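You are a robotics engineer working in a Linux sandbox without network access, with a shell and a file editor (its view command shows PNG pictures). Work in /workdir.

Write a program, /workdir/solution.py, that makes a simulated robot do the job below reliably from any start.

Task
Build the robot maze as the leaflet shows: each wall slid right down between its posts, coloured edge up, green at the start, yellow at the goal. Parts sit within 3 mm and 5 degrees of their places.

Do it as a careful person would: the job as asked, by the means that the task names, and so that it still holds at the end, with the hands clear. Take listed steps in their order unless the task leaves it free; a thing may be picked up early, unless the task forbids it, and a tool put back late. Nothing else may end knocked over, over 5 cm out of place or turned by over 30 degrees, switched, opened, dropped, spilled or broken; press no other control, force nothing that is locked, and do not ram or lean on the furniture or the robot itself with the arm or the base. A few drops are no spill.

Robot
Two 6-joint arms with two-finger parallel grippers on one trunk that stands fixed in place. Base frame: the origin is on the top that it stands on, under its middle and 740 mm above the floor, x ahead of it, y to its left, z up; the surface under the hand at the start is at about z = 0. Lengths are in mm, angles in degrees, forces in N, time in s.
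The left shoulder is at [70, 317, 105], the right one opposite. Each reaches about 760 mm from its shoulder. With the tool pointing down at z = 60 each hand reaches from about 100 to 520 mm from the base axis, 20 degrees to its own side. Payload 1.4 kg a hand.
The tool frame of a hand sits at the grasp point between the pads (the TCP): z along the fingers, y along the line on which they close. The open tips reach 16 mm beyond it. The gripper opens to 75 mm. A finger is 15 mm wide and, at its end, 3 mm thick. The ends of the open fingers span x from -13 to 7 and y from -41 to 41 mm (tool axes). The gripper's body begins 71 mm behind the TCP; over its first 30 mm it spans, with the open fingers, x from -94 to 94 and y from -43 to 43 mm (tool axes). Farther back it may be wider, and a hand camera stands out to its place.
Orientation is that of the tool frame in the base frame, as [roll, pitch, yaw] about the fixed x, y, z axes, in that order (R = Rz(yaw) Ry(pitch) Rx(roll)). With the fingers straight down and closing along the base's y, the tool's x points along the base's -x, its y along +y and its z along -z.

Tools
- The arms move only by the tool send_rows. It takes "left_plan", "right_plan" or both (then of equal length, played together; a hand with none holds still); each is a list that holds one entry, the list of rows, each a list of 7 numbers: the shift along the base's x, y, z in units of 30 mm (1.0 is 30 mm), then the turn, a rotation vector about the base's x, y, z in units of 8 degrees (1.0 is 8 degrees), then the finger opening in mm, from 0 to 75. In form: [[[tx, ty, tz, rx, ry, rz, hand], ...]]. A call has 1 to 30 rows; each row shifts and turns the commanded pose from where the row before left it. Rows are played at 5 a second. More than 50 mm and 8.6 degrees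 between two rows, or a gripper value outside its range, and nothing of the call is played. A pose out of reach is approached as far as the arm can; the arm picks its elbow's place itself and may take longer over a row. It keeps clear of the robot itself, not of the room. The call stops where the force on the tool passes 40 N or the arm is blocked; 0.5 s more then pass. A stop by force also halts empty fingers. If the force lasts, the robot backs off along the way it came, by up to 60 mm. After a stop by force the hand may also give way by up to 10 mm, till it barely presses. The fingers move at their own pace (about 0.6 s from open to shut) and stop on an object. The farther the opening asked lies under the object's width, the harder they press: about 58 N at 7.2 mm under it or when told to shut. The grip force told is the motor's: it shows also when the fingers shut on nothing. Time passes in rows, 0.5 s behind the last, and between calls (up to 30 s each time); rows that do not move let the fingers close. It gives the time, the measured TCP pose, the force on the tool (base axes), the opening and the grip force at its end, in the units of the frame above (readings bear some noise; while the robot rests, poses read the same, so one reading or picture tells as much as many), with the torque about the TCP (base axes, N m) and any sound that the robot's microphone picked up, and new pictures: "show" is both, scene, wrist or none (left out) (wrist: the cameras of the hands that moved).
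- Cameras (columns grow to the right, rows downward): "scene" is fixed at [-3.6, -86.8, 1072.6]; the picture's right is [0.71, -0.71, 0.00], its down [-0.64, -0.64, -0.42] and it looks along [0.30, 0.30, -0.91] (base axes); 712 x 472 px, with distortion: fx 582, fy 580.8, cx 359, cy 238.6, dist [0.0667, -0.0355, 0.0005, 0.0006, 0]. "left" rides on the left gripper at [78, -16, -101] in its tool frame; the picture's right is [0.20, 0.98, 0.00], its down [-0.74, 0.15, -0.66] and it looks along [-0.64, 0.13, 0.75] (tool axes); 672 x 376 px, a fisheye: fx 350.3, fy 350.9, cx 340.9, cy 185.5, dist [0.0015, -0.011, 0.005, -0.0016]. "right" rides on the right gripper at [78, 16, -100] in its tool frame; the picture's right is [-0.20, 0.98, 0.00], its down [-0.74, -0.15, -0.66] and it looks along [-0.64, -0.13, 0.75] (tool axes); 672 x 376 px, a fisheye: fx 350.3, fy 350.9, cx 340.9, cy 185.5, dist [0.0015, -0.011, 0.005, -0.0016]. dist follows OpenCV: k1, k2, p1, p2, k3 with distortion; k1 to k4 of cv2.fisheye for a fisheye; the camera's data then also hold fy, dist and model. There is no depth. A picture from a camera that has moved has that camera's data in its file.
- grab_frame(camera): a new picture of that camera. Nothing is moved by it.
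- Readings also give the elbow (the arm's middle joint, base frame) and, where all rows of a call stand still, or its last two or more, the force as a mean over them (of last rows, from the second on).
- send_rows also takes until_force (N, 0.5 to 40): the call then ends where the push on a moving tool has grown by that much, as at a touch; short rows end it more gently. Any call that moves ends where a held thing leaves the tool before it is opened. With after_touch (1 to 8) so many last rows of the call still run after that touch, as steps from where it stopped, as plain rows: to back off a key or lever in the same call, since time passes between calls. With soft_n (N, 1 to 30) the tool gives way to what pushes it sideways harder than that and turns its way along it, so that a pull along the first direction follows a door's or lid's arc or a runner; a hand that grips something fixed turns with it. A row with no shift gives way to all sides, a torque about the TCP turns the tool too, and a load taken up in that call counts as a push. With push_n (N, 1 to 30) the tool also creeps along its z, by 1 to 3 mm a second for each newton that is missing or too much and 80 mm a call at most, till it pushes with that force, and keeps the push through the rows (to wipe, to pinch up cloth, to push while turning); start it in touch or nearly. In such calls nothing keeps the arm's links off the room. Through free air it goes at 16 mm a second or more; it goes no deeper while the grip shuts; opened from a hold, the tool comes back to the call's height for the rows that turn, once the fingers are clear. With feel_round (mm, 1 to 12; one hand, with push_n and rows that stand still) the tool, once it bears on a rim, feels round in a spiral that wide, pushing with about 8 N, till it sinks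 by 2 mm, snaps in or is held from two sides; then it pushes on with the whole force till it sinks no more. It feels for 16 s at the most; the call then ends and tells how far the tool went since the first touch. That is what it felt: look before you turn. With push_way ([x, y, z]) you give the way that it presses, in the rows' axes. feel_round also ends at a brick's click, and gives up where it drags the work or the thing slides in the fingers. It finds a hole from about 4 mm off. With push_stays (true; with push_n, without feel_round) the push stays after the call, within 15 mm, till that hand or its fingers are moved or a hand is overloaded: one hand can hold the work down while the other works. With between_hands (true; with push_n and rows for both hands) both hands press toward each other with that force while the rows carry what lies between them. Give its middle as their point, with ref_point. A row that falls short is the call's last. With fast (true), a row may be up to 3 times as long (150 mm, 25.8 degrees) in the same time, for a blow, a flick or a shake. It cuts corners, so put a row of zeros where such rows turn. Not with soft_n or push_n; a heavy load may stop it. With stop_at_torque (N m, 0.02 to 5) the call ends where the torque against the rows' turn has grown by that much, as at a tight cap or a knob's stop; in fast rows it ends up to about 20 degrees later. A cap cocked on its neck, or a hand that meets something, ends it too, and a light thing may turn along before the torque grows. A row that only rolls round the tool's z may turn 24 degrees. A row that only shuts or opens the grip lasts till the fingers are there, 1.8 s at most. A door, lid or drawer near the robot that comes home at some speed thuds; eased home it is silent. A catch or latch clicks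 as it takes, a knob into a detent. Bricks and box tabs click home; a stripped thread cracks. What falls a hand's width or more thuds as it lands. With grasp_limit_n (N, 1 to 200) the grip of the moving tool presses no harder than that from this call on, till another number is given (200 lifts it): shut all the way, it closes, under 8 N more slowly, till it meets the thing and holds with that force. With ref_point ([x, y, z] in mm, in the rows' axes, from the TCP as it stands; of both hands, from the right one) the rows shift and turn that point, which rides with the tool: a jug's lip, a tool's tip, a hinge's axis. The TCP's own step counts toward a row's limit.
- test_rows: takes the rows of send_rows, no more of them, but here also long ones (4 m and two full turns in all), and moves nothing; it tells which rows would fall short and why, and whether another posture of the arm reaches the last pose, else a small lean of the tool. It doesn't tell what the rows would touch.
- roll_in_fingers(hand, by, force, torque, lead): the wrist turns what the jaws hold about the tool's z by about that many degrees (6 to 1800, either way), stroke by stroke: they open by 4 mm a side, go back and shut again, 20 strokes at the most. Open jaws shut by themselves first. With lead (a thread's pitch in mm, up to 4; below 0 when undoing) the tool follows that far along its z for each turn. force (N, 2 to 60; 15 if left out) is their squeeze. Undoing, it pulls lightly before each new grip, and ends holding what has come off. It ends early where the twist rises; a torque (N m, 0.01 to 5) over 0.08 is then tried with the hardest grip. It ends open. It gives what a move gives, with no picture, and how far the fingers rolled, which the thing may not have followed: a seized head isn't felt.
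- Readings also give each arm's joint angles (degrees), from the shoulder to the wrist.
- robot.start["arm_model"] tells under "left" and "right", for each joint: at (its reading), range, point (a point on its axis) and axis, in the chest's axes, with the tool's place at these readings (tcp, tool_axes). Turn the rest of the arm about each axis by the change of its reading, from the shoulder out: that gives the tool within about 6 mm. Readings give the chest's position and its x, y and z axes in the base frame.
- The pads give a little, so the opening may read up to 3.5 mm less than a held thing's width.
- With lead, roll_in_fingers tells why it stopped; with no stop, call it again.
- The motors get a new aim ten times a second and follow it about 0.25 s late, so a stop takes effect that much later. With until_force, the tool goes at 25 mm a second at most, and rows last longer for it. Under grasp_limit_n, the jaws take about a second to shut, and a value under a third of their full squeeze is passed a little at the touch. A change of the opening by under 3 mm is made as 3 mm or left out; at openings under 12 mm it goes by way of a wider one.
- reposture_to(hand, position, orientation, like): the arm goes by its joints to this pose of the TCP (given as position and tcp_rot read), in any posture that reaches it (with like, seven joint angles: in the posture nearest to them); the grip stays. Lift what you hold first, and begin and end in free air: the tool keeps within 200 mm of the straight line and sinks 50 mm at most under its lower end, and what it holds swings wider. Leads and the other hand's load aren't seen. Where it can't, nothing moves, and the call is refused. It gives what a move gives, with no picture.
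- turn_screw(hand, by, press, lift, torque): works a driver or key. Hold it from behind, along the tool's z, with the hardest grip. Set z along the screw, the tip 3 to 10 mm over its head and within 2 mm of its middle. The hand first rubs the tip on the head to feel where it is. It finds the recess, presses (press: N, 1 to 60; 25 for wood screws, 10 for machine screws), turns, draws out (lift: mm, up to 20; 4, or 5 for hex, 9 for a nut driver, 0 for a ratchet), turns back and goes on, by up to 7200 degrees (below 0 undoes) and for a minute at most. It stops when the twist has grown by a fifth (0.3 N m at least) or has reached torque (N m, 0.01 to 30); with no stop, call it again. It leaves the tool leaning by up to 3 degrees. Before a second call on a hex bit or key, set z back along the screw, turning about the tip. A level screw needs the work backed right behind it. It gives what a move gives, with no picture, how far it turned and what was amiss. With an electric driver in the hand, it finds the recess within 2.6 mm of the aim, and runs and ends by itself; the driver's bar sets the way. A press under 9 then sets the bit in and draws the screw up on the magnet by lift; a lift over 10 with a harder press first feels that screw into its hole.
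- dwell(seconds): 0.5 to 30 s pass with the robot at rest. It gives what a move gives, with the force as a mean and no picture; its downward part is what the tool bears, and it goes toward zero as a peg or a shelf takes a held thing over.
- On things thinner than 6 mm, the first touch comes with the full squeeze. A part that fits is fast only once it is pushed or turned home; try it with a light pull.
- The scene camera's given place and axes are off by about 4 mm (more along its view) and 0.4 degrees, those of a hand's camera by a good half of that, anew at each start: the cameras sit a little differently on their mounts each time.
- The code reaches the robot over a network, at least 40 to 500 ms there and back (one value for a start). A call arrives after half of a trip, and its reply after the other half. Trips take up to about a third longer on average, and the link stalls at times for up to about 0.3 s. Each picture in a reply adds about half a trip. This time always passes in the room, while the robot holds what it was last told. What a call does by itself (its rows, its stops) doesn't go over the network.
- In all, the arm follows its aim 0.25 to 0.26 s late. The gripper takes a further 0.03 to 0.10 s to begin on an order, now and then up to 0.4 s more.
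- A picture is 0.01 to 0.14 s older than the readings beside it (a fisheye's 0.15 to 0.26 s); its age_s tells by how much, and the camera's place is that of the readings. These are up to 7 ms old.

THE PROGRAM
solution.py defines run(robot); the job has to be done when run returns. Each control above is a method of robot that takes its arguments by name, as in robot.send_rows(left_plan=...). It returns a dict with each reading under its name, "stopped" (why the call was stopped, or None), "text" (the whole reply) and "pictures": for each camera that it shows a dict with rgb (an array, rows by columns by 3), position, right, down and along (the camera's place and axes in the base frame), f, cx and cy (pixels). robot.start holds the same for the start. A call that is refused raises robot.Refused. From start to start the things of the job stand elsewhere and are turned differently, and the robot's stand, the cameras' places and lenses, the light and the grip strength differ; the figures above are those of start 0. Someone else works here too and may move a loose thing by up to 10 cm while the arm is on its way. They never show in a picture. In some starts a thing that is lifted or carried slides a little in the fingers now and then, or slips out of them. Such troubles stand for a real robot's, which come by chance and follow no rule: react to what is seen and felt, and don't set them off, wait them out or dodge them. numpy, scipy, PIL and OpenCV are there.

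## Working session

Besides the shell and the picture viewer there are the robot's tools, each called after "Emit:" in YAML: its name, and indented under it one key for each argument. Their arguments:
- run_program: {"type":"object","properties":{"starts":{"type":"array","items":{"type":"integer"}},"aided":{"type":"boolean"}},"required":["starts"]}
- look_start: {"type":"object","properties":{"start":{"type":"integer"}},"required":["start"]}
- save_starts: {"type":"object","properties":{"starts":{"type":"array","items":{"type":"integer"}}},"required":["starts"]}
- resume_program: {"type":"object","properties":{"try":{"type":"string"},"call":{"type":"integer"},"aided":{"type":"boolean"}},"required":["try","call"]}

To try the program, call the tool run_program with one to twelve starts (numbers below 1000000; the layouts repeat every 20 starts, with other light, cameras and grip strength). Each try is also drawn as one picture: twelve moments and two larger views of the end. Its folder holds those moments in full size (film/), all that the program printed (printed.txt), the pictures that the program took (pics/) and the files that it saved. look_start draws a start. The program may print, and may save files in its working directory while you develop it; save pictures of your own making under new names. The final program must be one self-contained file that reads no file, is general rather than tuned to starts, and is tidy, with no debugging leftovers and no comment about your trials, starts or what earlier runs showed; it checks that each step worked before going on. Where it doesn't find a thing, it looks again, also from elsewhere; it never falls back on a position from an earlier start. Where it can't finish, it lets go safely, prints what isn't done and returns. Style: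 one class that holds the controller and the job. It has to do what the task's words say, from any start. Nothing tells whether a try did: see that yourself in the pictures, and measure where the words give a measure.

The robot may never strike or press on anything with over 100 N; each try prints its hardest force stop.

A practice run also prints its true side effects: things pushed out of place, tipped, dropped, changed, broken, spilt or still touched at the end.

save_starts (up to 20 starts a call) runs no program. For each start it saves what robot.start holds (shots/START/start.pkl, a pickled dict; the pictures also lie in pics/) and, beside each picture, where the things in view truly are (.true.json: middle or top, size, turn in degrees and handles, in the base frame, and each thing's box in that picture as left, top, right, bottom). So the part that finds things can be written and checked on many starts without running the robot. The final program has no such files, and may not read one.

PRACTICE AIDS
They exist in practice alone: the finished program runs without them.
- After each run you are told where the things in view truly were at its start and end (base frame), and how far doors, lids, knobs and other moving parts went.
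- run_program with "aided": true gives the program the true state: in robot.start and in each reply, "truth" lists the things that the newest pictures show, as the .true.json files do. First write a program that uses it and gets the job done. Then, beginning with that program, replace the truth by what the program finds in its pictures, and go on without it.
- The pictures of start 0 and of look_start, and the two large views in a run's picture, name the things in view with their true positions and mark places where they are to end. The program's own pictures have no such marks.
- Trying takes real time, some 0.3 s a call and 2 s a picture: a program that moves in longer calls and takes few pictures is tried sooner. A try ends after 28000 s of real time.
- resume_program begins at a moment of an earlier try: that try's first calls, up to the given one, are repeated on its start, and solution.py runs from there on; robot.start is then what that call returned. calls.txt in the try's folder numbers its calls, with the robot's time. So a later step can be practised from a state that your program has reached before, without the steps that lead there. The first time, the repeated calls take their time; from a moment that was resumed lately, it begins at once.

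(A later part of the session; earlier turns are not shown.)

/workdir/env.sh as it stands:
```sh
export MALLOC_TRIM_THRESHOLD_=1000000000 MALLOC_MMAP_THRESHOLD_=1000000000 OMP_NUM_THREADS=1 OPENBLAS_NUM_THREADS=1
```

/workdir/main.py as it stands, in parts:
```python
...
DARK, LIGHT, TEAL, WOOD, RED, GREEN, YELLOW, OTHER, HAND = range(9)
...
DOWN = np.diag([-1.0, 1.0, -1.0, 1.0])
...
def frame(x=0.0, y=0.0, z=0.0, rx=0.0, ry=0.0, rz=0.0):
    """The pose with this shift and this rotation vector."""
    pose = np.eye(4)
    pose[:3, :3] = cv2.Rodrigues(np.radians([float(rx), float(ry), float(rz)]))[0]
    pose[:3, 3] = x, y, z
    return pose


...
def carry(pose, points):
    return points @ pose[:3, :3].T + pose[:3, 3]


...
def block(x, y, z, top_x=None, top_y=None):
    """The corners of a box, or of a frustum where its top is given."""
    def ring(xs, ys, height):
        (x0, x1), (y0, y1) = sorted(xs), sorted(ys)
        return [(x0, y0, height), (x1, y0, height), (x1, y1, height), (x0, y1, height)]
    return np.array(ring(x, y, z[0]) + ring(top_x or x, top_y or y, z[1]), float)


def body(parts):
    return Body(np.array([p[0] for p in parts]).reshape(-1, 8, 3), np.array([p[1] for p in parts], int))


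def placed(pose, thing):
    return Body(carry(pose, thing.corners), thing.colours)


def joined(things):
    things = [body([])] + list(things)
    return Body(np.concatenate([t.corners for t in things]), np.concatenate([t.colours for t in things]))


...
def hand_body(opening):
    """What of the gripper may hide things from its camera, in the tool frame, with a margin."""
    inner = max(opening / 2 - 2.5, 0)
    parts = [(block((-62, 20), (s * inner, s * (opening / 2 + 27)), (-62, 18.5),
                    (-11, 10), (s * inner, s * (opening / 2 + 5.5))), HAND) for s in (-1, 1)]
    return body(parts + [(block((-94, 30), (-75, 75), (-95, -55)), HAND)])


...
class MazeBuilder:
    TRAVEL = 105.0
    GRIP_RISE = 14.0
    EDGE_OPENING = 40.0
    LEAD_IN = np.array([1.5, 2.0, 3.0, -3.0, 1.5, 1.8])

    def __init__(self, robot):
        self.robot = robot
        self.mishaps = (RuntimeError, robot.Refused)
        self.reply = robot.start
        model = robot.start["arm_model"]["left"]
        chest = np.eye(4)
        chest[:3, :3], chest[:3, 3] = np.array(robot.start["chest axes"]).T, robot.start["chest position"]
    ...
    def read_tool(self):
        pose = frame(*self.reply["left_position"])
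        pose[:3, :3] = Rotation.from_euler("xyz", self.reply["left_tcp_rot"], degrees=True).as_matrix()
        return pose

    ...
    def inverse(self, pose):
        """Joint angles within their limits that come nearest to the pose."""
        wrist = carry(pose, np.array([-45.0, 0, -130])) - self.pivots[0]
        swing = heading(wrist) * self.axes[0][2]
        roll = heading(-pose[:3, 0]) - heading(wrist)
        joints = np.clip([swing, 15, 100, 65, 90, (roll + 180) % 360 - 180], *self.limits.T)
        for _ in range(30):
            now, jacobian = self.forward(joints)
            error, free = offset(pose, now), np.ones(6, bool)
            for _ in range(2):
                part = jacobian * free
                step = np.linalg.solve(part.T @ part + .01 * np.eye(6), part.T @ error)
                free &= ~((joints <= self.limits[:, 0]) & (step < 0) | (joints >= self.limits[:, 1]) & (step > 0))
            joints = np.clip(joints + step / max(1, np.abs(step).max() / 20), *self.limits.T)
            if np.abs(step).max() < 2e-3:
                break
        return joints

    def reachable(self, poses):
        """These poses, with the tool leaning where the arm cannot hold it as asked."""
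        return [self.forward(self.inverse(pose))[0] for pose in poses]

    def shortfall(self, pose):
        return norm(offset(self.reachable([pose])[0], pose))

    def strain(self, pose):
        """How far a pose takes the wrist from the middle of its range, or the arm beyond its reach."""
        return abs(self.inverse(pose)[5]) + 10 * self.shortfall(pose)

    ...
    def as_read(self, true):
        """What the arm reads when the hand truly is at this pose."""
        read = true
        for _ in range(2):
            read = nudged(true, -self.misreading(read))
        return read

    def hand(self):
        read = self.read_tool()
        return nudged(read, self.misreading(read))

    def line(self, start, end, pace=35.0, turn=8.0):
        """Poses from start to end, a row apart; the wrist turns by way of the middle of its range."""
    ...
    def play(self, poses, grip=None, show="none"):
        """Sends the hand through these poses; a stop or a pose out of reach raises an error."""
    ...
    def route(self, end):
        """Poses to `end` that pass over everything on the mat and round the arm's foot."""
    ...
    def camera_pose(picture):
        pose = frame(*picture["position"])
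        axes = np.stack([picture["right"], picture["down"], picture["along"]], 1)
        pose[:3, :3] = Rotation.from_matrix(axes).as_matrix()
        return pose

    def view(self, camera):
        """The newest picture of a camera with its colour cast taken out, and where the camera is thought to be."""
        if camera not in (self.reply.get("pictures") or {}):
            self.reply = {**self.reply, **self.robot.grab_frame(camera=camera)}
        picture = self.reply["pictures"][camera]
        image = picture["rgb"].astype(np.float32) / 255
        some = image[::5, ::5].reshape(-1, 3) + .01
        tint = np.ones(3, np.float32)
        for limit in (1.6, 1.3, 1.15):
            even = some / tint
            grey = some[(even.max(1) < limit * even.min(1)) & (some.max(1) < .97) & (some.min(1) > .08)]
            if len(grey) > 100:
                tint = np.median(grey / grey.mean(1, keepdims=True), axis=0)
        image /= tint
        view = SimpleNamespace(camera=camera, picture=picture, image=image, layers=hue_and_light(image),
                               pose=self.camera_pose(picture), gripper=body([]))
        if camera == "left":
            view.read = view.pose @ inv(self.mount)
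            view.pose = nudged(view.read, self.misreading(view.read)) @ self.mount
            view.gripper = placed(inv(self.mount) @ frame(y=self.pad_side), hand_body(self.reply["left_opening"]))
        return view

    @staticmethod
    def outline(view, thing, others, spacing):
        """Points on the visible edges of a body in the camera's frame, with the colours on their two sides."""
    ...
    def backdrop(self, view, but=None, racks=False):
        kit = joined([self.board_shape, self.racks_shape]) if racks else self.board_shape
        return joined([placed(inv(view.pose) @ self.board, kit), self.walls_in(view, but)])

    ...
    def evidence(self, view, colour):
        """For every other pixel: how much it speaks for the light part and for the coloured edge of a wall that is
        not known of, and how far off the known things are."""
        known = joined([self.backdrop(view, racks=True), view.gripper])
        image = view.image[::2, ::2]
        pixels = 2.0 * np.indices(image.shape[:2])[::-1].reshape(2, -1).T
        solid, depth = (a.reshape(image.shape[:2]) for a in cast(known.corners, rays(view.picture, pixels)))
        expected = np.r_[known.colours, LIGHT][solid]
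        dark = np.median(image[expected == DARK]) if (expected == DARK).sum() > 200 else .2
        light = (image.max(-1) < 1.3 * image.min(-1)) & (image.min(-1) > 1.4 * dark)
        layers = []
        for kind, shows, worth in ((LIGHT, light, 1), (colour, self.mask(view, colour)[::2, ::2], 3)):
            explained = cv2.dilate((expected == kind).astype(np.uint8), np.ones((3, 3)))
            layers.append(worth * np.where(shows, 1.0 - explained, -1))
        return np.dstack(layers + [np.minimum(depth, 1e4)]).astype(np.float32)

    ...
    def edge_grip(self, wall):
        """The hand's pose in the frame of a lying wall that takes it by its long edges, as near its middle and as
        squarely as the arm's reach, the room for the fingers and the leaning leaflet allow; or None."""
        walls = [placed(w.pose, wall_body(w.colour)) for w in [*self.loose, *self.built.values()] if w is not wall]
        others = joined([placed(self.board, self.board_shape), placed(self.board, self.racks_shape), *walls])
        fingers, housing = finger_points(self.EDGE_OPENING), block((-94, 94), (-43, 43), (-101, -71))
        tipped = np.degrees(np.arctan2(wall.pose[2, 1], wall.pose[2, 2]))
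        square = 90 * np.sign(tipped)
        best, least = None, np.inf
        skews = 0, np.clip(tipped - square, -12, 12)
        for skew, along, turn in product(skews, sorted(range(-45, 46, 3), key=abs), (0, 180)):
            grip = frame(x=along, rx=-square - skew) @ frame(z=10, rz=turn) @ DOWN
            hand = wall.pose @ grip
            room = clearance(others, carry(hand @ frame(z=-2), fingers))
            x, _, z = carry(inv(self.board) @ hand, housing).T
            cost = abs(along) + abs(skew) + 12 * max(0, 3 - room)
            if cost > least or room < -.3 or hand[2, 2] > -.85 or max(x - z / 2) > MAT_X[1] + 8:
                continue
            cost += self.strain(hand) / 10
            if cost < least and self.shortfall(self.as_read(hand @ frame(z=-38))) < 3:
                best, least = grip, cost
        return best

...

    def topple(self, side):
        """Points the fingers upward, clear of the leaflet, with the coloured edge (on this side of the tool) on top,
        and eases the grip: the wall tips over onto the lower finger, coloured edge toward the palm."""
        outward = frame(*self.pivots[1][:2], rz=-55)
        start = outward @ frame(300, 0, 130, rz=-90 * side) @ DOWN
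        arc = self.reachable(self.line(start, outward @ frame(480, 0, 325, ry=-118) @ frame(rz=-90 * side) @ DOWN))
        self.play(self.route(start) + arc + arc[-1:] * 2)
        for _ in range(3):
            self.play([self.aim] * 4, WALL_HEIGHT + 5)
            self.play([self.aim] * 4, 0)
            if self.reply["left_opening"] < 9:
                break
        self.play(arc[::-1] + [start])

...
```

Emit:
run_program:
  starts: [20,23,28,37,39,41,44,46,52,55]
  aided: true

```text
start 20: the program ran to its end; ended at 1088 s after 372 calls; force stops 0; side effects: none; picture: runs/030_start20/film.png
truly, at the start (base frame, mm): red-topped wall middle [238.0, 506.0, 23.0], turned -90.0 degrees; red-topped wall middle [284.0, 54.0, 23.0], turned -90.0 degrees; red-topped wall middle [330.0, 506.0, 23.0], turned -90.0 degrees; red-topped wall middle [376.0, 54.0, 23.0], turned -90.0 degrees; yellow-topped wall middle [284.0, 506.0, 23.0], turned -90.0 degrees; green-topped wall middle [330.0, 54.0, 23.0], turned -90.0 degrees; red-topped wall middle [395.0, 473.0, 23.0], turned 98.0 degrees; red-topped wall middle [422.0, 506.0, 23.0], turned -90.0 degrees; red-topped wall middle [238.0, 54.0, 23.0], turned -90.0 degrees; red-topped wall middle [422.0, 54.0, 23.0], turned -90.0 degrees; red scrap tray middle [315.0, -185.0, 13.0], turned -90.0 degrees; new servo middle [275.0, -470.0, 24.0], turned -82.0 degrees; leaflet middle [587.0, -450.0, 133.0], turned -90.0 degrees; burnt servo middle [405.0, -565.0, 24.0], turned -102.0 degrees; scanner head middle [284.0, -565.0, 19.0], turned -75.0 degrees
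truly, at the end (base frame, mm): red-topped wall middle [238.0, 506.0, 23.0], turned -90.0 degrees; red-topped wall middle [288.0, 225.0, 28.0], turned -90.0 degrees; red-topped wall middle [330.0, 506.0, 23.0], turned -90.0 degrees; red-topped wall middle [376.0, 54.0, 23.0], turned -90.0 degrees; yellow-topped wall middle [284.0, 506.0, 23.0], turned -90.0 degrees; green-topped wall middle [330.0, 54.0, 23.0], turned -90.0 degrees; red-topped wall middle [395.0, 473.0, 23.0], turned 98.0 degrees; red-topped wall middle [422.0, 506.0, 23.0], turned -90.0 degrees; red-topped wall middle [238.0, 54.0, 23.0], turned -90.0 degrees; red-topped wall middle [422.0, 54.0, 23.0], turned -90.0 degrees; red scrap tray middle [315.0, -185.0, 13.0], turned -90.0 degrees; new servo middle [275.0, -470.0, 24.0], turned -82.0 degrees; leaflet middle [587.0, -450.0, 133.0], turned -90.0 degrees; burnt servo middle [405.0, -565.0, 24.0], turned -102.0 degrees; leaflet middle [593.0, 286.0, 133.0], turned -93.0 degrees; scanner head middle [284.0, -565.0, 19.0], turned -75.0 degrees

start 23: the program ran to its end; ended at 1157 s after 367 calls; force stops 0; side effects: none; picture: runs/030_start23/film.png
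truly, at the start (base frame, mm): red-topped wall middle [188.0, 506.0, 23.0], turned -90.0 degrees; red-topped wall middle [234.0, 54.0, 23.0], turned -90.0 degrees; red-topped wall middle [280.0, 506.0, 23.0], turned -90.0 degrees; red-topped wall middle [326.0, 54.0, 23.0], turned -90.0 degrees; yellow-topped wall middle [234.0, 506.0, 23.0], turned -90.0 degrees; green-topped wall middle [280.0, 54.0, 23.0], turned -90.0 degrees; red-topped wall middle [326.0, 506.0, 23.0], turned -90.0 degrees; red-topped wall middle [372.0, 506.0, 23.0], turned -90.0 degrees; red-topped wall middle [188.0, 54.0, 23.0], turned -90.0 degrees; red-topped wall middle [372.0, 54.0, 23.0], turned -90.0 degrees; leaflet middle [537.0, -450.0, 133.0], turned -90.0 degrees; red scrap tray middle [265.0, -185.0, 13.0], turned -90.0 degrees; new servo middle [225.0, -470.0, 24.0], turned -82.0 degrees; burnt servo middle [355.0, -565.0, 24.0], turned -102.0 degrees; scanner head middle [234.0, -565.0, 19.0], turned -75.0 degrees
truly, at the end (base frame, mm): red-topped wall middle [188.0, 506.0, 23.0], turned -90.0 degrees; red-topped wall middle [234.0, 54.0, 23.0], turned -90.0 degrees; red-topped wall middle [280.0, 506.0, 23.0], turned -90.0 degrees; red-topped wall middle [207.0, -62.0, 4.0], turned 93.0 degrees; yellow-topped wall middle [234.0, 506.0, 23.0], turned -90.0 degrees; green-topped wall middle [237.0, 231.0, 28.0], turned -90.0 degrees; red-topped wall middle [188.0, 54.0, 23.0], turned -90.0 degrees; red-topped wall middle [372.0, 54.0, 23.0], turned -90.0 degrees; leaflet middle [537.0, -450.0, 133.0], turned -90.0 degrees; red scrap tray middle [265.0, -186.0, 13.0], turned -90.0 degrees; new servo middle [225.0, -470.0, 24.0], turned -82.0 degrees; burnt servo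 middle [355.0, -565.0, 24.0], turned -102.0 degrees; leaflet middle [564.0, 297.0, 133.0], turned -88.0 degrees; scanner head middle [234.0, -565.0, 19.0], turned -75.0 degrees

start 28: the program ran to its end; ended at 979 s after 351 calls; force stops 0; side effects: none; picture: runs/030_start28/film.png
truly, at the start (base frame, mm): red-topped wall middle [238.0, 506.0, 23.0], turned -90.0 degrees; red-topped wall middle [284.0, 54.0, 23.0], turned -90.0 degrees; red-topped wall middle [330.0, 506.0, 23.0], turned -90.0 degrees; red-topped wall middle [376.0, 54.0, 23.0], turned -90.0 degrees; yellow-topped wall middle [284.0, 506.0, 23.0], turned -90.0 degrees; green-topped wall middle [330.0, 54.0, 23.0], turned -90.0 degrees; red-topped wall middle [376.0, 506.0, 23.0], turned -90.0 degrees; red-topped wall middle [422.0, 506.0, 23.0], turned -90.0 degrees; red-topped wall middle [238.0, 54.0, 23.0], turned -90.0 degrees; red-topped wall middle [422.0, 54.0, 23.0], turned -90.0 degrees; red scrap tray middle [315.0, -185.0, 13.0], turned -90.0 degrees; new servo middle [275.0, -470.0, 24.0], turned -82.0 degrees; leaflet middle [587.0, -450.0, 133.0], turned -90.0 degrees; burnt servo middle [405.0, -565.0, 24.0], turned -102.0 degrees; scanner head middle [284.0, -565.0, 19.0], turned -75.0 degrees
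truly, at the end (base frame, mm): red-topped wall middle [238.0, 506.0, 23.0], turned -90.0 degrees; red-topped wall middle [286.0, 230.0, 28.0], turned 91.0 degrees; red-topped wall middle [330.0, 506.0, 23.0], turned -90.0 degrees; red-topped wall middle [376.0, 54.0, 23.0], turned -90.0 degrees; yellow-topped wall middle [284.0, 506.0, 23.0], turned -90.0 degrees; green-topped wall middle [330.0, 54.0, 23.0], turned -90.0 degrees; red-topped wall middle [376.0, 506.0, 23.0], turned -90.0 degrees; red-topped wall middle [238.0, 54.0, 23.0], turned -90.0 degrees; red-topped wall middle [422.0, 54.0, 23.0], turned -90.0 degrees; red scrap tray middle [315.0, -185.0, 13.0], turned -90.0 degrees; new servo middle [275.0, -470.0, 24.0], turned -82.0 degrees; leaflet middle [587.0, -450.0, 133.0], turned -90.0 degrees; burnt servo middle [405.0, -565.0, 24.0], turned -102.0 degrees; scanner head middle [284.0, -565.0, 19.0], turned -75.0 degrees; leaflet middle [603.0, 230.0, 133.0], turned -85.0 degrees

start 37: the program ran to its end; ended at 1239 s after 427 calls; force stops 0; side effects: none; picture: runs/030_start37/film.png
truly, at the start (base frame, mm): red-topped wall middle [238.0, 506.0, 23.0], turned -90.0 degrees; red-topped wall middle [284.0, 54.0, 23.0], turned -90.0 degrees; red-topped wall middle [330.0, 506.0, 23.0], turned -90.0 degrees; red-topped wall middle [376.0, 54.0, 23.0], turned -90.0 degrees; yellow-topped wall middle [284.0, 506.0, 23.0], turned -90.0 degrees; green-topped wall middle [330.0, 54.0, 23.0], turned -90.0 degrees; red-topped wall middle [376.0, 506.0, 23.0], turned -90.0 degrees; red-topped wall middle [422.0, 506.0, 23.0], turned -90.0 degrees; red-topped wall middle [238.0, 54.0, 23.0], turned -90.0 degrees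; red-topped wall middle [422.0, 54.0, 23.0], turned -90.0 degrees; red scrap tray middle [315.0, -185.0, 13.0], turned -90.0 degrees; new servo middle [275.0, -470.0, 24.0], turned -82.0 degrees; leaflet middle [587.0, -450.0, 133.0], turned -90.0 degrees; burnt servo middle [405.0, -565.0, 24.0], turned -102.0 degrees; scanner head middle [284.0, -565.0, 19.0], turned -75.0 degrees
truly, at the end (base frame, mm): red-topped wall middle [278.0, 231.0, 28.0], turned -89.0 degrees; red-topped wall middle [330.0, 506.0, 23.0], turned -90.0 degrees; red-topped wall middle [376.0, 54.0, 23.0], turned -90.0 degrees; yellow-topped wall middle [284.0, 506.0, 23.0], turned -90.0 degrees; green-topped wall middle [330.0, 54.0, 23.0], turned -90.0 degrees; red-topped wall middle [376.0, 506.0, 23.0], turned -90.0 degrees; red-topped wall middle [422.0, 506.0, 23.0], turned -90.0 degrees; red-topped wall middle [238.0, 54.0, 23.0], turned -90.0 degrees; red-topped wall middle [422.0, 54.0, 23.0], turned -90.0 degrees; red scrap tray middle [315.0, -185.0, 13.0], turned -90.0 degrees; new servo middle [275.0, -470.0, 24.0], turned -82.0 degrees; leaflet middle [587.0, -450.0, 133.0], turned -90.0 degrees; burnt servo middle [405.0, -565.0, 24.0], turned -102.0 degrees; scanner head middle [284.0, -565.0, 19.0], turned -75.0 degrees; leaflet middle [604.0, 352.0, 133.0], turned -89.0 degrees

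start 39: the program ran to its end; ended at 963 s after 306 calls; force stops 0; side effects: none; picture: runs/030_start39/film.png
truly, at the start (base frame, mm): red-topped wall middle [238.0, 506.0, 23.0], turned -90.0 degrees; red-topped wall middle [284.0, 54.0, 23.0], turned -90.0 degrees; red-topped wall middle [330.0, 506.0, 23.0], turned -90.0 degrees; red-topped wall middle [376.0, 54.0, 23.0], turned -90.0 degrees; yellow-topped wall middle [284.0, 506.0, 23.0], turned -90.0 degrees; green-topped wall middle [330.0, 54.0, 23.0], turned -90.0 degrees; red-topped wall middle [376.0, 506.0, 23.0], turned -90.0 degrees; red-topped wall middle [422.0, 506.0, 23.0], turned -90.0 degrees; red-topped wall middle [238.0, 54.0, 23.0], turned -90.0 degrees; red-topped wall middle [422.0, 54.0, 23.0], turned -90.0 degrees; red scrap tray middle [315.0, -185.0, 13.0], turned -90.0 degrees; new servo middle [275.0, -470.0, 24.0], turned -82.0 degrees; leaflet middle [587.0, -450.0, 133.0], turned -90.0 degrees; burnt servo middle [405.0, -565.0, 24.0], turned -102.0 degrees; scanner head middle [284.0, -565.0, 19.0], turned -75.0 degrees
truly, at the end (base frame, mm): red-topped wall middle [238.0, 506.0, 23.0], turned -90.0 degrees; red-topped wall middle [285.0, 206.0, 28.0], turned -91.0 degrees; red-topped wall middle [330.0, 506.0, 23.0], turned -90.0 degrees; red-topped wall middle [376.0, 54.0, 23.0], turned -90.0 degrees; yellow-topped wall middle [284.0, 506.0, 23.0], turned -90.0 degrees; green-topped wall middle [330.0, 54.0, 23.0], turned -90.0 degrees; red-topped wall middle [238.0, 54.0, 23.0], turned -90.0 degrees; red-topped wall middle [422.0, 54.0, 23.0], turned -90.0 degrees; red scrap tray middle [315.0, -185.0, 13.0], turned -90.0 degrees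; new servo middle [275.0, -470.0, 24.0], turned -82.0 degrees; leaflet middle [587.0, -450.0, 133.0], turned -90.0 degrees; burnt servo middle [405.0, -565.0, 24.0], turned -102.0 degrees; scanner head middle [284.0, -565.0, 19.0], turned -75.0 degrees; leaflet middle [594.0, 344.0, 133.0], turned -88.0 degrees

start 41: the program ran to its end; ended at 1228 s after 379 calls; force stops 0; side effects: none; picture: runs/030_start41/film.png
truly, at the start (base frame, mm): red-topped wall middle [238.0, 506.0, 23.0], turned -90.0 degrees; red-topped wall middle [284.0, 54.0, 23.0], turned -90.0 degrees; red-topped wall middle [330.0, 506.0, 23.0], turned -90.0 degrees; red-topped wall middle [376.0, 54.0, 23.0], turned -90.0 degrees; yellow-topped wall middle [284.0, 506.0, 23.0], turned -90.0 degrees; green-topped wall middle [330.0, 54.0, 23.0], turned -90.0 degrees; red-topped wall middle [376.0, 506.0, 23.0], turned -90.0 degrees; red-topped wall middle [422.0, 506.0, 23.0], turned -90.0 degrees; red-topped wall middle [238.0, 54.0, 23.0], turned -90.0 degrees; red-topped wall middle [422.0, 54.0, 23.0], turned -90.0 degrees; red scrap tray middle [315.0, -185.0, 13.0], turned -90.0 degrees; new servo middle [275.0, -470.0, 24.0], turned -82.0 degrees; leaflet middle [587.0, -450.0, 133.0], turned -90.0 degrees; burnt servo middle [405.0, -565.0, 24.0], turned -102.0 degrees; scanner head middle [284.0, -565.0, 19.0], turned -75.0 degrees
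truly, at the end (base frame, mm): red-topped wall middle [238.0, 506.0, 23.0], turned -90.0 degrees; red-topped wall middle [281.0, 226.0, 28.0], turned 91.0 degrees; red-topped wall middle [330.0, 506.0, 23.0], turned -90.0 degrees; red-topped wall middle [376.0, 54.0, 23.0], turned -90.0 degrees; yellow-topped wall middle [284.0, 506.0, 23.0], turned -90.0 degrees; green-topped wall middle [330.0, 54.0, 23.0], turned -90.0 degrees; red-topped wall middle [376.0, 506.0, 23.0], turned -90.0 degrees; red-topped wall middle [422.0, 506.0, 23.0], turned -90.0 degrees; red-topped wall middle [238.0, 54.0, 23.0], turned -90.0 degrees; red-topped wall middle [422.0, 54.0, 23.0], turned -90.0 degrees; red scrap tray middle [315.0, -185.0, 13.0], turned -90.0 degrees; new servo middle [275.0, -470.0, 24.0], turned -82.0 degrees; leaflet middle [587.0, -450.0, 133.0], turned -90.0 degrees; burnt servo middle [405.0, -565.0, 24.0], turned -102.0 degrees; scanner head middle [284.0, -565.0, 19.0], turned -75.0 degrees; leaflet middle [599.0, 222.0, 133.0], turned -86.0 degrees

start 44: the program ran to its end; ended at 1008 s after 362 calls; force stops 0; side effects: none; picture: runs/030_start44/film.png
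truly, at the start (base frame, mm): red-topped wall middle [238.0, 506.0, 23.0], turned -90.0 degrees; red-topped wall middle [284.0, 54.0, 23.0], turned -90.0 degrees; red-topped wall middle [330.0, 506.0, 23.0], turned -90.0 degrees; red-topped wall middle [376.0, 54.0, 23.0], turned -90.0 degrees; yellow-topped wall middle [284.0, 506.0, 23.0], turned -90.0 degrees; green-topped wall middle [330.0, 54.0, 23.0], turned -90.0 degrees; red-topped wall middle [376.0, 506.0, 23.0], turned -90.0 degrees; red-topped wall middle [422.0, 506.0, 23.0], turned -90.0 degrees; red-topped wall middle [238.0, 54.0, 23.0], turned -90.0 degrees; red-topped wall middle [422.0, 54.0, 23.0], turned -90.0 degrees; red scrap tray middle [315.0, -185.0, 13.0], turned -90.0 degrees; new servo middle [275.0, -470.0, 24.0], turned -82.0 degrees; leaflet middle [587.0, -450.0, 133.0], turned -90.0 degrees; burnt servo middle [405.0, -565.0, 24.0], turned -102.0 degrees; scanner head middle [284.0, -565.0, 19.0], turned -75.0 degrees
truly, at the end (base frame, mm): red-topped wall middle [238.0, 506.0, 23.0], turned -90.0 degrees; red-topped wall middle [286.0, 223.0, 28.0], turned 90.0 degrees; red-topped wall middle [330.0, 506.0, 23.0], turned -90.0 degrees; red-topped wall middle [376.0, 54.0, 23.0], turned -90.0 degrees; yellow-topped wall middle [284.0, 506.0, 23.0], turned -90.0 degrees; green-topped wall middle [330.0, 54.0, 23.0], turned -90.0 degrees; red-topped wall middle [376.0, 506.0, 23.0], turned -90.0 degrees; red-topped wall middle [422.0, 506.0, 23.0], turned -90.0 degrees; red-topped wall middle [238.0, 54.0, 23.0], turned -90.0 degrees; red-topped wall middle [422.0, 54.0, 23.0], turned -90.0 degrees; red scrap tray middle [315.0, -185.0, 13.0], turned -90.0 degrees; new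 servo middle [275.0, -470.0, 24.0], turned -82.0 degrees; leaflet middle [587.0, -450.0, 133.0], turned -90.0 degrees; burnt servo middle [405.0, -565.0, 24.0], turned -102.0 degrees; scanner head middle [284.0, -565.0, 19.0], turned -75.0 degrees; leaflet middle [606.0, 233.0, 133.0], turned -91.0 degrees

start 46: the program ran to its end; ended at 1196 s after 374 calls; force stops 0; side effects: none; picture: runs/030_start46/film.png
truly, at the start (base frame, mm): red-topped wall middle [238.0, 506.0, 23.0], turned -90.0 degrees; red-topped wall middle [284.0, 54.0, 23.0], turned -90.0 degrees; red-topped wall middle [330.0, 506.0, 23.0], turned -90.0 degrees; red-topped wall middle [376.0, 54.0, 23.0], turned -90.0 degrees; yellow-topped wall middle [284.0, 506.0, 23.0], turned -90.0 degrees; green-topped wall middle [330.0, 54.0, 23.0], turned -90.0 degrees; red-topped wall middle [376.0, 506.0, 23.0], turned -90.0 degrees; red-topped wall middle [422.0, 506.0, 23.0], turned -90.0 degrees; red-topped wall middle [238.0, 54.0, 23.0], turned -90.0 degrees; red-topped wall middle [422.0, 54.0, 23.0], turned -90.0 degrees; red scrap tray middle [315.0, -185.0, 13.0], turned -90.0 degrees; new servo middle [275.0, -470.0, 24.0], turned -82.0 degrees; leaflet middle [587.0, -450.0, 133.0], turned -90.0 degrees; burnt servo middle [405.0, -565.0, 24.0], turned -102.0 degrees; scanner head middle [284.0, -565.0, 19.0], turned -75.0 degrees
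truly, at the end (base frame, mm): red-topped wall middle [238.0, 506.0, 23.0], turned -90.0 degrees; red-topped wall middle [285.0, 216.0, 28.0], turned -91.0 degrees; red-topped wall middle [330.0, 506.0, 23.0], turned -90.0 degrees; red-topped wall middle [376.0, 54.0, 23.0], turned -90.0 degrees; yellow-topped wall middle [284.0, 506.0, 23.0], turned -90.0 degrees; green-topped wall middle [330.0, 54.0, 23.0], turned -90.0 degrees; red-topped wall middle [376.0, 506.0, 23.0], turned -90.0 degrees; red-topped wall middle [422.0, 506.0, 23.0], turned -90.0 degrees; red-topped wall middle [238.0, 54.0, 23.0], turned -90.0 degrees; red-topped wall middle [422.0, 54.0, 23.0], turned -90.0 degrees; red scrap tray middle [315.0, -185.0, 13.0], turned -90.0 degrees; new servo middle [275.0, -470.0, 24.0], turned -82.0 degrees; leaflet middle [587.0, -450.0, 133.0], turned -90.0 degrees; burnt servo middle [405.0, -565.0, 24.0], turned -102.0 degrees; scanner head middle [284.0, -565.0, 19.0], turned -75.0 degrees; leaflet middle [614.0, 322.0, 133.0], turned -88.0 degrees

start 52: the program ran to its end; ended at 950 s after 329 calls; force stops 0; side effects: none; picture: runs/030_start52/film.png
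truly, at the start (base frame, mm): red-topped wall middle [238.0, 506.0, 23.0], turned -90.0 degrees; red-topped wall middle [284.0, 54.0, 23.0], turned -90.0 degrees; red-topped wall middle [330.0, 506.0, 23.0], turned -90.0 degrees; red-topped wall middle [376.0, 54.0, 23.0], turned -90.0 degrees; yellow-topped wall middle [284.0, 506.0, 23.0], turned -90.0 degrees; green-topped wall middle [330.0, 54.0, 23.0], turned -90.0 degrees; red-topped wall middle [376.0, 506.0, 23.0], turned -90.0 degrees; red-topped wall middle [422.0, 506.0, 23.0], turned -90.0 degrees; red-topped wall middle [238.0, 54.0, 23.0], turned -90.0 degrees; red-topped wall middle [422.0, 54.0, 23.0], turned -90.0 degrees; red scrap tray middle [315.0, -185.0, 13.0], turned -90.0 degrees; new servo middle [275.0, -470.0, 24.0], turned -82.0 degrees; leaflet middle [587.0, -450.0, 133.0], turned -90.0 degrees; burnt servo middle [405.0, -565.0, 24.0], turned -102.0 degrees; scanner head middle [284.0, -565.0, 19.0], turned -75.0 degrees
truly, at the end (base frame, mm): red-topped wall middle [281.0, 226.0, 28.0], turned -90.0 degrees; red-topped wall middle [330.0, 506.0, 23.0], turned -90.0 degrees; red-topped wall middle [376.0, 54.0, 23.0], turned -90.0 degrees; yellow-topped wall middle [284.0, 506.0, 23.0], turned -90.0 degrees; green-topped wall middle [330.0, 54.0, 23.0], turned -90.0 degrees; red-topped wall middle [376.0, 506.0, 23.0], turned -90.0 degrees; red-topped wall middle [422.0, 506.0, 23.0], turned -90.0 degrees; red-topped wall middle [238.0, 54.0, 23.0], turned -90.0 degrees; red-topped wall middle [422.0, 54.0, 23.0], turned -90.0 degrees; red scrap tray middle [315.0, -185.0, 13.0], turned -90.0 degrees; new servo middle [275.0, -470.0, 24.0], turned -82.0 degrees; leaflet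 middle [587.0, -450.0, 133.0], turned -90.0 degrees; burnt servo middle [405.0, -565.0, 24.0], turned -102.0 degrees; leaflet middle [580.0, 234.0, 133.0], turned -91.0 degrees; scanner head middle [284.0, -565.0, 19.0], turned -75.0 degrees

start 55: the program ran to its end; ended at 892 s after 321 calls; force stops 0; side effects: none; picture: runs/030_start55/film.png
truly, at the start (base frame, mm): red-topped wall middle [238.0, 506.0, 23.0], turned -90.0 degrees; red-topped wall middle [284.0, 54.0, 23.0], turned -90.0 degrees; red-topped wall middle [330.0, 506.0, 23.0], turned -90.0 degrees; red-topped wall middle [376.0, 54.0, 23.0], turned -90.0 degrees; yellow-topped wall middle [284.0, 506.0, 23.0], turned -90.0 degrees; green-topped wall middle [330.0, 54.0, 23.0], turned -90.0 degrees; red-topped wall middle [376.0, 506.0, 23.0], turned -90.0 degrees; red-topped wall middle [422.0, 506.0, 23.0], turned -90.0 degrees; red-topped wall middle [238.0, 54.0, 23.0], turned -90.0 degrees; red-topped wall middle [422.0, 54.0, 23.0], turned -90.0 degrees; red scrap tray middle [315.0, -185.0, 13.0], turned -90.0 degrees; new servo middle [275.0, -470.0, 24.0], turned -82.0 degrees; leaflet middle [587.0, -450.0, 133.0], turned -90.0 degrees; burnt servo middle [405.0, -565.0, 24.0], turned -102.0 degrees; scanner head middle [284.0, -565.0, 19.0], turned -75.0 degrees
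truly, at the end (base frame, mm): red-topped wall middle [238.0, 506.0, 23.0], turned -90.0 degrees; red-topped wall middle [283.0, 214.0, 28.0], turned -89.0 degrees; red-topped wall middle [330.0, 506.0, 23.0], turned -90.0 degrees; red-topped wall middle [376.0, 54.0, 23.0], turned -90.0 degrees; yellow-topped wall middle [284.0, 506.0, 23.0], turned -90.0 degrees; green-topped wall middle [330.0, 54.0, 23.0], turned -90.0 degrees; red-topped wall middle [376.0, 506.0, 23.0], turned -90.0 degrees; red-topped wall middle [422.0, 506.0, 23.0], turned -90.0 degrees; red-topped wall middle [238.0, 54.0, 23.0], turned -90.0 degrees; red-topped wall middle [422.0, 54.0, 23.0], turned -90.0 degrees; red scrap tray middle [315.0, -185.0, 13.0], turned -90.0 degrees; new servo middle [275.0, -470.0, 24.0], turned -82.0 degrees; leaflet middle [587.0, -450.0, 133.0], turned -90.0 degrees; burnt servo middle [405.0, -565.0, 24.0], turned -102.0 degrees; scanner head middle [284.0, -565.0, 19.0], turned -75.0 degrees
```

```bash
cd /workdir && python - <<'E'
import glob,re,collections
st=collections.defaultdict(list)
for d in sorted(glob.glob('runs/030_*')):
    out=[]
    for l in open(d+'/printed.txt'):
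        if l.startswith('TOP'):
            p=l.split(); cant=float(p[1]); m=re.findall(r'\[\[(.*?)\]\]',l)
            dx=float(m[1].split(',')[0])-float(m[0].split(',')[0]) if len(m)==2 else None
            out.append(f'{cant:.0f}/{p[2]}:{p[6]}' + (f'({dx:.0f})' if dx is not None else '(LOST %s %s)'%(p[5],m)))
            st[cant].append(float(p[6])>1)
        elif l.strip(): out.append(l.strip()[:32])
    print(d[9:],' | '.join(out))
print({k:(sum(v),len(v)) for k,v in st.items()})
E
```

```text
start20 8/1:2.9(-11) | 4/1:2.9(-5) | 12/1:2.6(-16) | 8/1:2.6(-12) | 8/1:2.6(-12) | 12/1:38.1(-19) | X the wall is no longer where it | 8/-1:2.6(-5) | 8/1:2.9(-12) | 4/1:2.9(-8)
start23 8/1:3.1(-6) | 8/-1:2.7(-13) | 12/-1:0.0(LOST 30.9 ['-3.0, 11.0, 11.0, 28']) | X the wall has left the fingers | 12/-1:2.9(-15) | X the wall is no longer where it | 8/1:3.0(-8) | 8/-1:2.7(-10) | 4/-1:2.9(-7) | 4/-1:2.7(-4)
start28 8/1:3.2(-5) | 8/1:2.9(-7) | stood | 12/1:3.2(-7) | X the fingers did not get down b | 8/-1:2.9(-7) | 8/-1:2.9(-7) | 8/1:3.2(-8) | 8/1:3.2(-8) | 4/1:2.9(-3)
start37 4/1:2.6(1) | 8/1:2.6(-6) | 8/1:2.6(-4) | 12/1:3.0(-8) | 8/1:3.0(-6) | 8/-1:2.6(-7) | 12/1:2.6(-10) | 4/-1:3.0(-2) | 8/1:3.0(-6)
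start39 4/-1:2.5(1) | 4/1:2.8(-8) | 8/1:2.8(-13) | 8/1:2.8(-13) | X the wall is no longer where it | 8/1:2.8(-11) | 8/1:2.8(-11) | 12/1:2.8(-13) | 12/1:3.1(-14)
start41 12/-1:2.6(-15) | 8/1:3.0(-8) | 8/-1:3.0(-11) | 12/-1:2.6(-15) | 4/1:2.6(-4) | 8/1:2.6(-8) | 4/-1:2.6(-5) | 8/1:3.0(-11) | 8/1:3.0(-9)
start44 8/-1:2.8(-8) | 8/1:2.8(-12) | 12/-1:3.1(-12) | 4/1:2.8(-7) | 12/-1:2.8(-13) | X the wall is no longer where it | 4/1:2.8(-5) | 8/1:3.1(-10) | 8/1:2.8(-11)
start46 4/-1:2.8(-5) | 12/1:3.0(-16) | 4/1:2.8(-3) | 8/1:2.8(-10) | 8/-1:2.8(-11) | 8/1:3.0(-7) | 8/1:2.8(-9) | 8/-1:3.0(-10) | 12/-1:2.8(-14)
start52 8/-1:2.7(-4) | 8/1:2.9(-11) | 8/1:2.9(-9) | 12/1:3.2(-15) | 4/-1:3.0(-3) | 4/-1:2.9(-5) | 12/1:3.2(-12) | X the wall is no longer where it | 8/-1:2.7(-8)
start55 4/-1:3.1(0) | 12/-1:2.6(-11) | 8/1:2.9(-13) | X the wall is no longer where it | 8/-1:2.6(-5) | 4/-1:2.6(1) | 8/-1:2.6(-5) | 12/1:2.6(-16) | X the wall is no longer where it
{8.0: (45, 45), 4.0: (19, 19), 12.0: (18, 19)}
```

```bash
cd /workdir && python - <<'E'
s=open('main.py').read()
old=s[s.index('    def topple(self, side):'):s.index('        self.play(self.route(start) + arc')]
new='''    def topple(self, side):
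        """Points the fingers upward, clear of the leaflet, with the coloured edge (on this side of the tool) on top,
        and eases the grip: the wall tips over onto the lower finger, coloured edge toward the palm. A slight cant
        makes it slide to the side on which the finger widens."""
        outward = frame(*self.pivots[1][:2], rz=-55)
        start = outward @ frame(300, 0, 130, rz=-90 * side) @ DOWN
        top = outward @ frame(480, 0, 325, ry=-118) @ frame(rz=-96 * side) @ DOWN
        arc = self.reachable(self.line(start, top))
'''
s=s.replace(old,new)
open('main.py','w').write(s)
import numpy as np, main as m
a=m.frame(rz=-90)@m.DOWN@m.frame(rz=6); b=m.frame(rz=-96)@m.DOWN
print(np.abs(a-b).max())
E
source env.sh; grep -n -E "search|HUNT|\[call" runs/026_start31/printed.txt | awk -F: '$1>330' | sed -n 1,60p | cut -c1-140; ls runs/026_start31/pics | grep scene | grep png
```

```text
1.3877787807814457e-16
332:   [call 204 send_rows t=537.8]
334:   [call 205 send_rows t=545.0]
335:   [call 206 grab_frame t=None]
337:  search red ['left'] False
338:  HUNT red left None
340:  search red ['scene'] red [307.5 507.2  15.4] yaw -90 tilt 143 pitch -0
341:   [call 207 send_rows t=554.6]
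342:   [call 208 send_rows t=559.7]
343:  search red ['left', 'left'] False
344:  HUNT red scene None
346:   [call 209 send_rows t=570.1]
347:   [call 210 grab_frame t=None]
349:  search red ['left'] False
350:  HUNT red left None
352:  search red ['scene'] red [277.2 121.   13. ] yaw 178 tilt 118 pitch -1
353:   [call 211 send_rows t=579.4]
354:   [call 212 send_rows t=584.3]
355:  search red ['left', 'left'] False
356:  HUNT red scene None
358:   [call 213 send_rows t=591.9]
359:   [call 214 grab_frame t=None]
361:  search red ['left'] False
362:  HUNT red left None
364:  search red ['scene'] red [265.6 280.   18.7] yaw -91 tilt 119 pitch -0
365:   [call 215 send_rows t=602.0]
366:   [call 216 send_rows t=606.9]
367:  search red ['left', 'left'] False
368:  HUNT red scene None
370:   [call 217 send_rows t=615.2]
371:   [call 218 grab_frame t=None]
373:  search red ['left'] False
374:  HUNT red left None
376:  search red ['scene'] red [342.9 430.4  14.8] yaw -1 tilt 113 pitch 5
377:   [call 219 send_rows t=624.7]
378:   [call 220 send_rows t=629.6]
379:  search red ['left', 'left'] False
380:  HUNT red scene None
382:   [call 221 send_rows t=638.9]
383:   [call 222 grab_frame t=None]
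385:  search red ['left'] red [ 312.6 -102.6   26.6] yaw -14 tilt 15 pitch -13
386:   [call 223 send_rows t=646.5]
388:   [call 224 send_rows t=651.4]
389:  search red ['left', 'left'] red [ 331.  -101.7   28.1] yaw -156 tilt 17 pitch -17
396:  HUNT red left None
398:  search red ['scene'] red [313.7 119.9  15.3] yaw 180 tilt 121 pitch -3
399:   [call 225 send_rows t=661.6]
400:   [call 226 send_rows t=666.4]
401:  search red ['left', 'left'] False
402:  HUNT red scene None
405:   [call 227 send_rows t=676.0]
406:   [call 228 grab_frame t=None]
409:  search red ['scene'] red [224.6 502.1  12.9] yaw 89 tilt 127 pitch 0
410:   [call 229 send_rows t=682.5]
411:   [call 230 send_rows t=687.5]
412:  search red ['left', 'left'] False
413:  HUNT red scene None
416:   [call 232 send_rows t=699.5]
418:   [call 233 send_rows t=706.4]
419:   [call 234 grab_frame t=None]
421:  search red ['left'] False
000_scene.png
008_scene.png
144_scene.png
240_scene.png
247_scene.png
251_scene.png
255_scene.png
259_scene.png
263_scene.png
270_scene.png
276_scene.png
280_scene.png
284_scene.png
288_scene.png
292_scene.png
```

```bash
cd /workdir && source env.sh && python - <<'E'
import cv2,numpy as np
ims=[cv2.imread(f'runs/026_start31/pics/{n}_scene.png')[90:330,130:430] for n in ('240','247','251','255','259','263')]
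ims=[cv2.resize(i,None,fx=1.7,fy=1.7,interpolation=cv2.INTER_CUBIC) for i in ims]
cv2.imwrite('tmp/a.png',np.vstack([np.hstack(ims[:3]),np.hstack(ims[3:])]))
E
```

```text
(no output)
```

View /workdir/tmp/a.png

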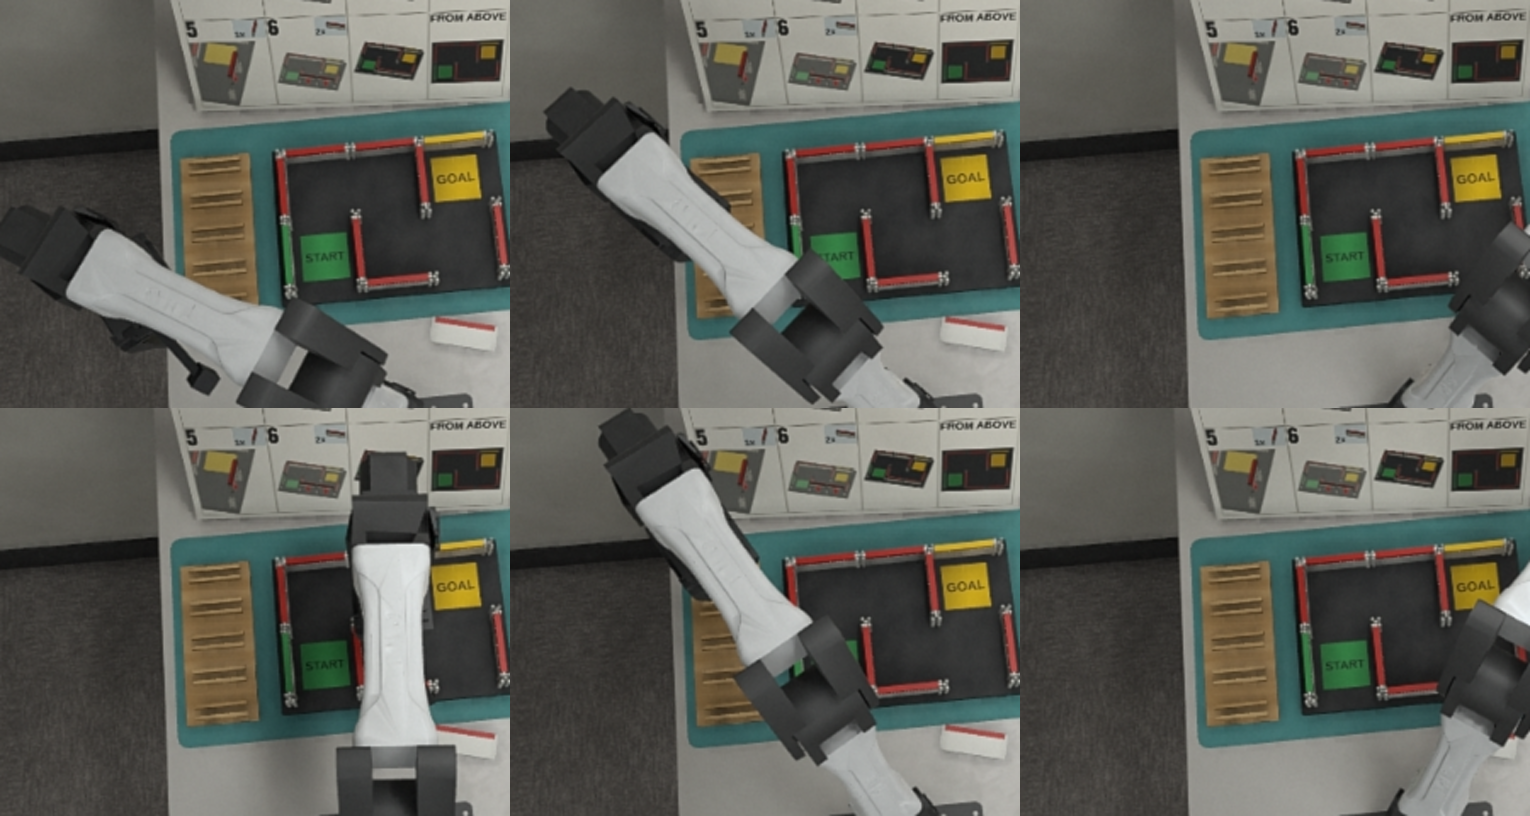

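```bash
cd /workdir && python - <<'E'
s=open('main.py').read()
def rep(a,b):
    global s
    assert s.count(a)==1,(a,s.count(a)); s=s.replace(a,b)
rep('''                               pose=self.camera_pose(picture), gripper=body([]))
''','''                               pose=self.camera_pose(picture), gripper=body([]), links=body([]))
''')
rep('''hand_body(self.reply["left_opening"]))
        return view
''','''hand_body(self.reply["left_opening"]))
        else:
            view.links = placed(inv(view.pose), self.links_body())
        return view
''')
rep('''    def shortfall(self, pose):
''','''    def links_body(self):
        """The upper arm and the forearm as they stand, as rows of cubes."""
        chain = self.pivots[1], self.reply["left_elbow"], carry(self.read_tool(), self.WRIST)
        cube = block((-30, 30), (-30, 30), (-30, 30))
        return body([(cube + point, HAND) for link in zip(chain, chain[1:]) for point in np.linspace(*link, 8)])

    def shortfall(self, pose):
''')
rep('''carry(pose, np.array([-45.0, 0, -130])) - self.pivots[0]''','''carry(pose, self.WRIST) - self.pivots[0]''')
rep('''    LEAD_IN = np''','''    WRIST = np.array([-45.0, 0.0, -130.0])
    LEAD_IN = np''')
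rep('''known = joined([self.backdrop(view, racks=True), view.gripper])''','''known = joined([self.backdrop(view, racks=True), view.gripper, view.links])''')
rep('''cv2.dilate((expected == kind).astype(np.uint8), np.ones((3, 3)))''','''cv2.dilate(np.isin(expected, (kind, HAND)).astype(np.uint8), np.ones((3, 3)))''')
rep('''            cost += self.strain(hand) / 10
''','''            cost += self.strain(hand) / 10 + 1e9 * (norm(hand[:2, 3] - self.pivots[0, :2]) < 125)
''') if False else None
rep('''            if cost < least and self.shortfall(self.as_read(hand @ frame(z=-38))) < 3:
''','''            if cost < least and self.shortfall(self.as_read(hand @ frame(z=-38))) < 3:
''')
open('main.py','w').write(s)
E
cat t_hunt2.py | head -60; cat hh.sh; cat dumphunts.py | head -40
```

```text
from t_hunt import *
D=drops(); run=None; R=pickle.load(open('tmp/res.pkl','rb'))
for k,d in enumerate(D):
    if d['run']!=run: extra=[]; run=d['run']
    if k in R and d['truth']['tilt']>0 and k%2==int(sys.argv[1]):
        s,views=builder(d,extra)
        for seed in range(2):
            p0=s.search(d['colour'],views[:1])
            near=p0 if p0 is not None and norm(p0[:3,3]-R[k][:3,3])<40 else R[k]
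            p=s.search(d['colour'],views[1:],near)
            out=f"{k} {d['truth']['tilt']} scene {None if p0 is None else round(norm(err(d,p0)[:3]))} {err(d,p)}"
            for v in views[1:]:
                f=s.align(v,wall_body(d['colour']),inv(v.pose)@p,(3,3,3,8,5,5),s.backdrop(v,racks=True),(8,5,3,2),spacing=3.0)
                out+=f" | {err(d,v.pose@f.pose)} {f.share:.2f} {f.count} {f.doubt[3]:.1f}"
            print(out,flush=True)
    if k in R: extra.append(wall_at(d['colour'],R[k]))
. ./env.sh; python t_h2.py 0 $1 "$2" > tmp/h0.txt 2>&1 & python t_h2.py 1 $1 "$2" > tmp/h1.txt 2>&1; wait; sort -s -n -k1,1 tmp/h0.txt tmp/h1.txt > tmp/hnew.txt; wc -l tmp/hnew.txt; grep -v "'ok\| ok$" tmp/hnew.txt | cut -c1-190
import sys,pickle,io,contextlib,os,copy
from rl import *
import numpy as np, cv2
class End(BaseException): pass
class Replay:
    class Refused(Exception): pass
    def __init__(s,run):
        s.L=[l for l in readlog(run) if l[0]!='test_rows']; s.i=0; s.start=decode(s.L[0][2]); s.truth=[]
    def __getattr__(s,name):
        if name.startswith('_'): raise AttributeError(name)
        def call(**kw):
            s.i+=1
            if s.i>=len(s.L) or s.L[s.i][0]!=name: raise End()
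            r=decode(s.L[s.i][2])
            if r.get('truth'): s.truth=r['truth']
            return r
        return call
def pack(v):
    p=dict(v.picture); p['rgb']=cv2.imencode('.png',p['rgb'])[1].tobytes()
    return dict(camera=v.camera,picture=p,pose=v.pose.copy(),gripper=tuple(v.gripper))
for run in sys.argv[1:]:
    out='hunts/'+os.path.basename(run)+'.pkl'
    if os.path.exists(out): continue
    ns={}; exec(open(run+'/solution.py').read(),ns); B=ns['MazeBuilder']; H=[]
    hunt,search=B.hunt,B.search
    r=Replay(run)
    def h(s,colour,view):
        d=dict(run=run,call=r.i,colour=colour,board=s.board.copy(),loose=[(w.colour,w.pose.copy()) for w in s.loose],built=[(w.colour,w.pose.copy()) for w in s.built.values()],
               held=s.held and (s.held.colour,s.held.pose.copy()),mount=s.mount,views=[pack(view)],truth=[t for t in r.truth if 'wall' in t['name']])
        H.append(d); w=hunt(s,colour,view); d['result']=w and w.pose.copy(); d['truth2']=[t for t in r.truth if 'wall' in t['name']]; return w
    def se(s,colour,views,near=None):
        if near is not None: H[-1]['views']+=[pack(v) for v in views]
        return search(s,colour,views,near)
    B.hunt,B.search=h,se
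    with contextlib.redirect_stdout(io.StringIO()):
        try: B(r).run()
        except End: pass
    pickle.dump(H,open(out,'wb')); print(run,r.i,len(r.L),len(H),flush=True)
```

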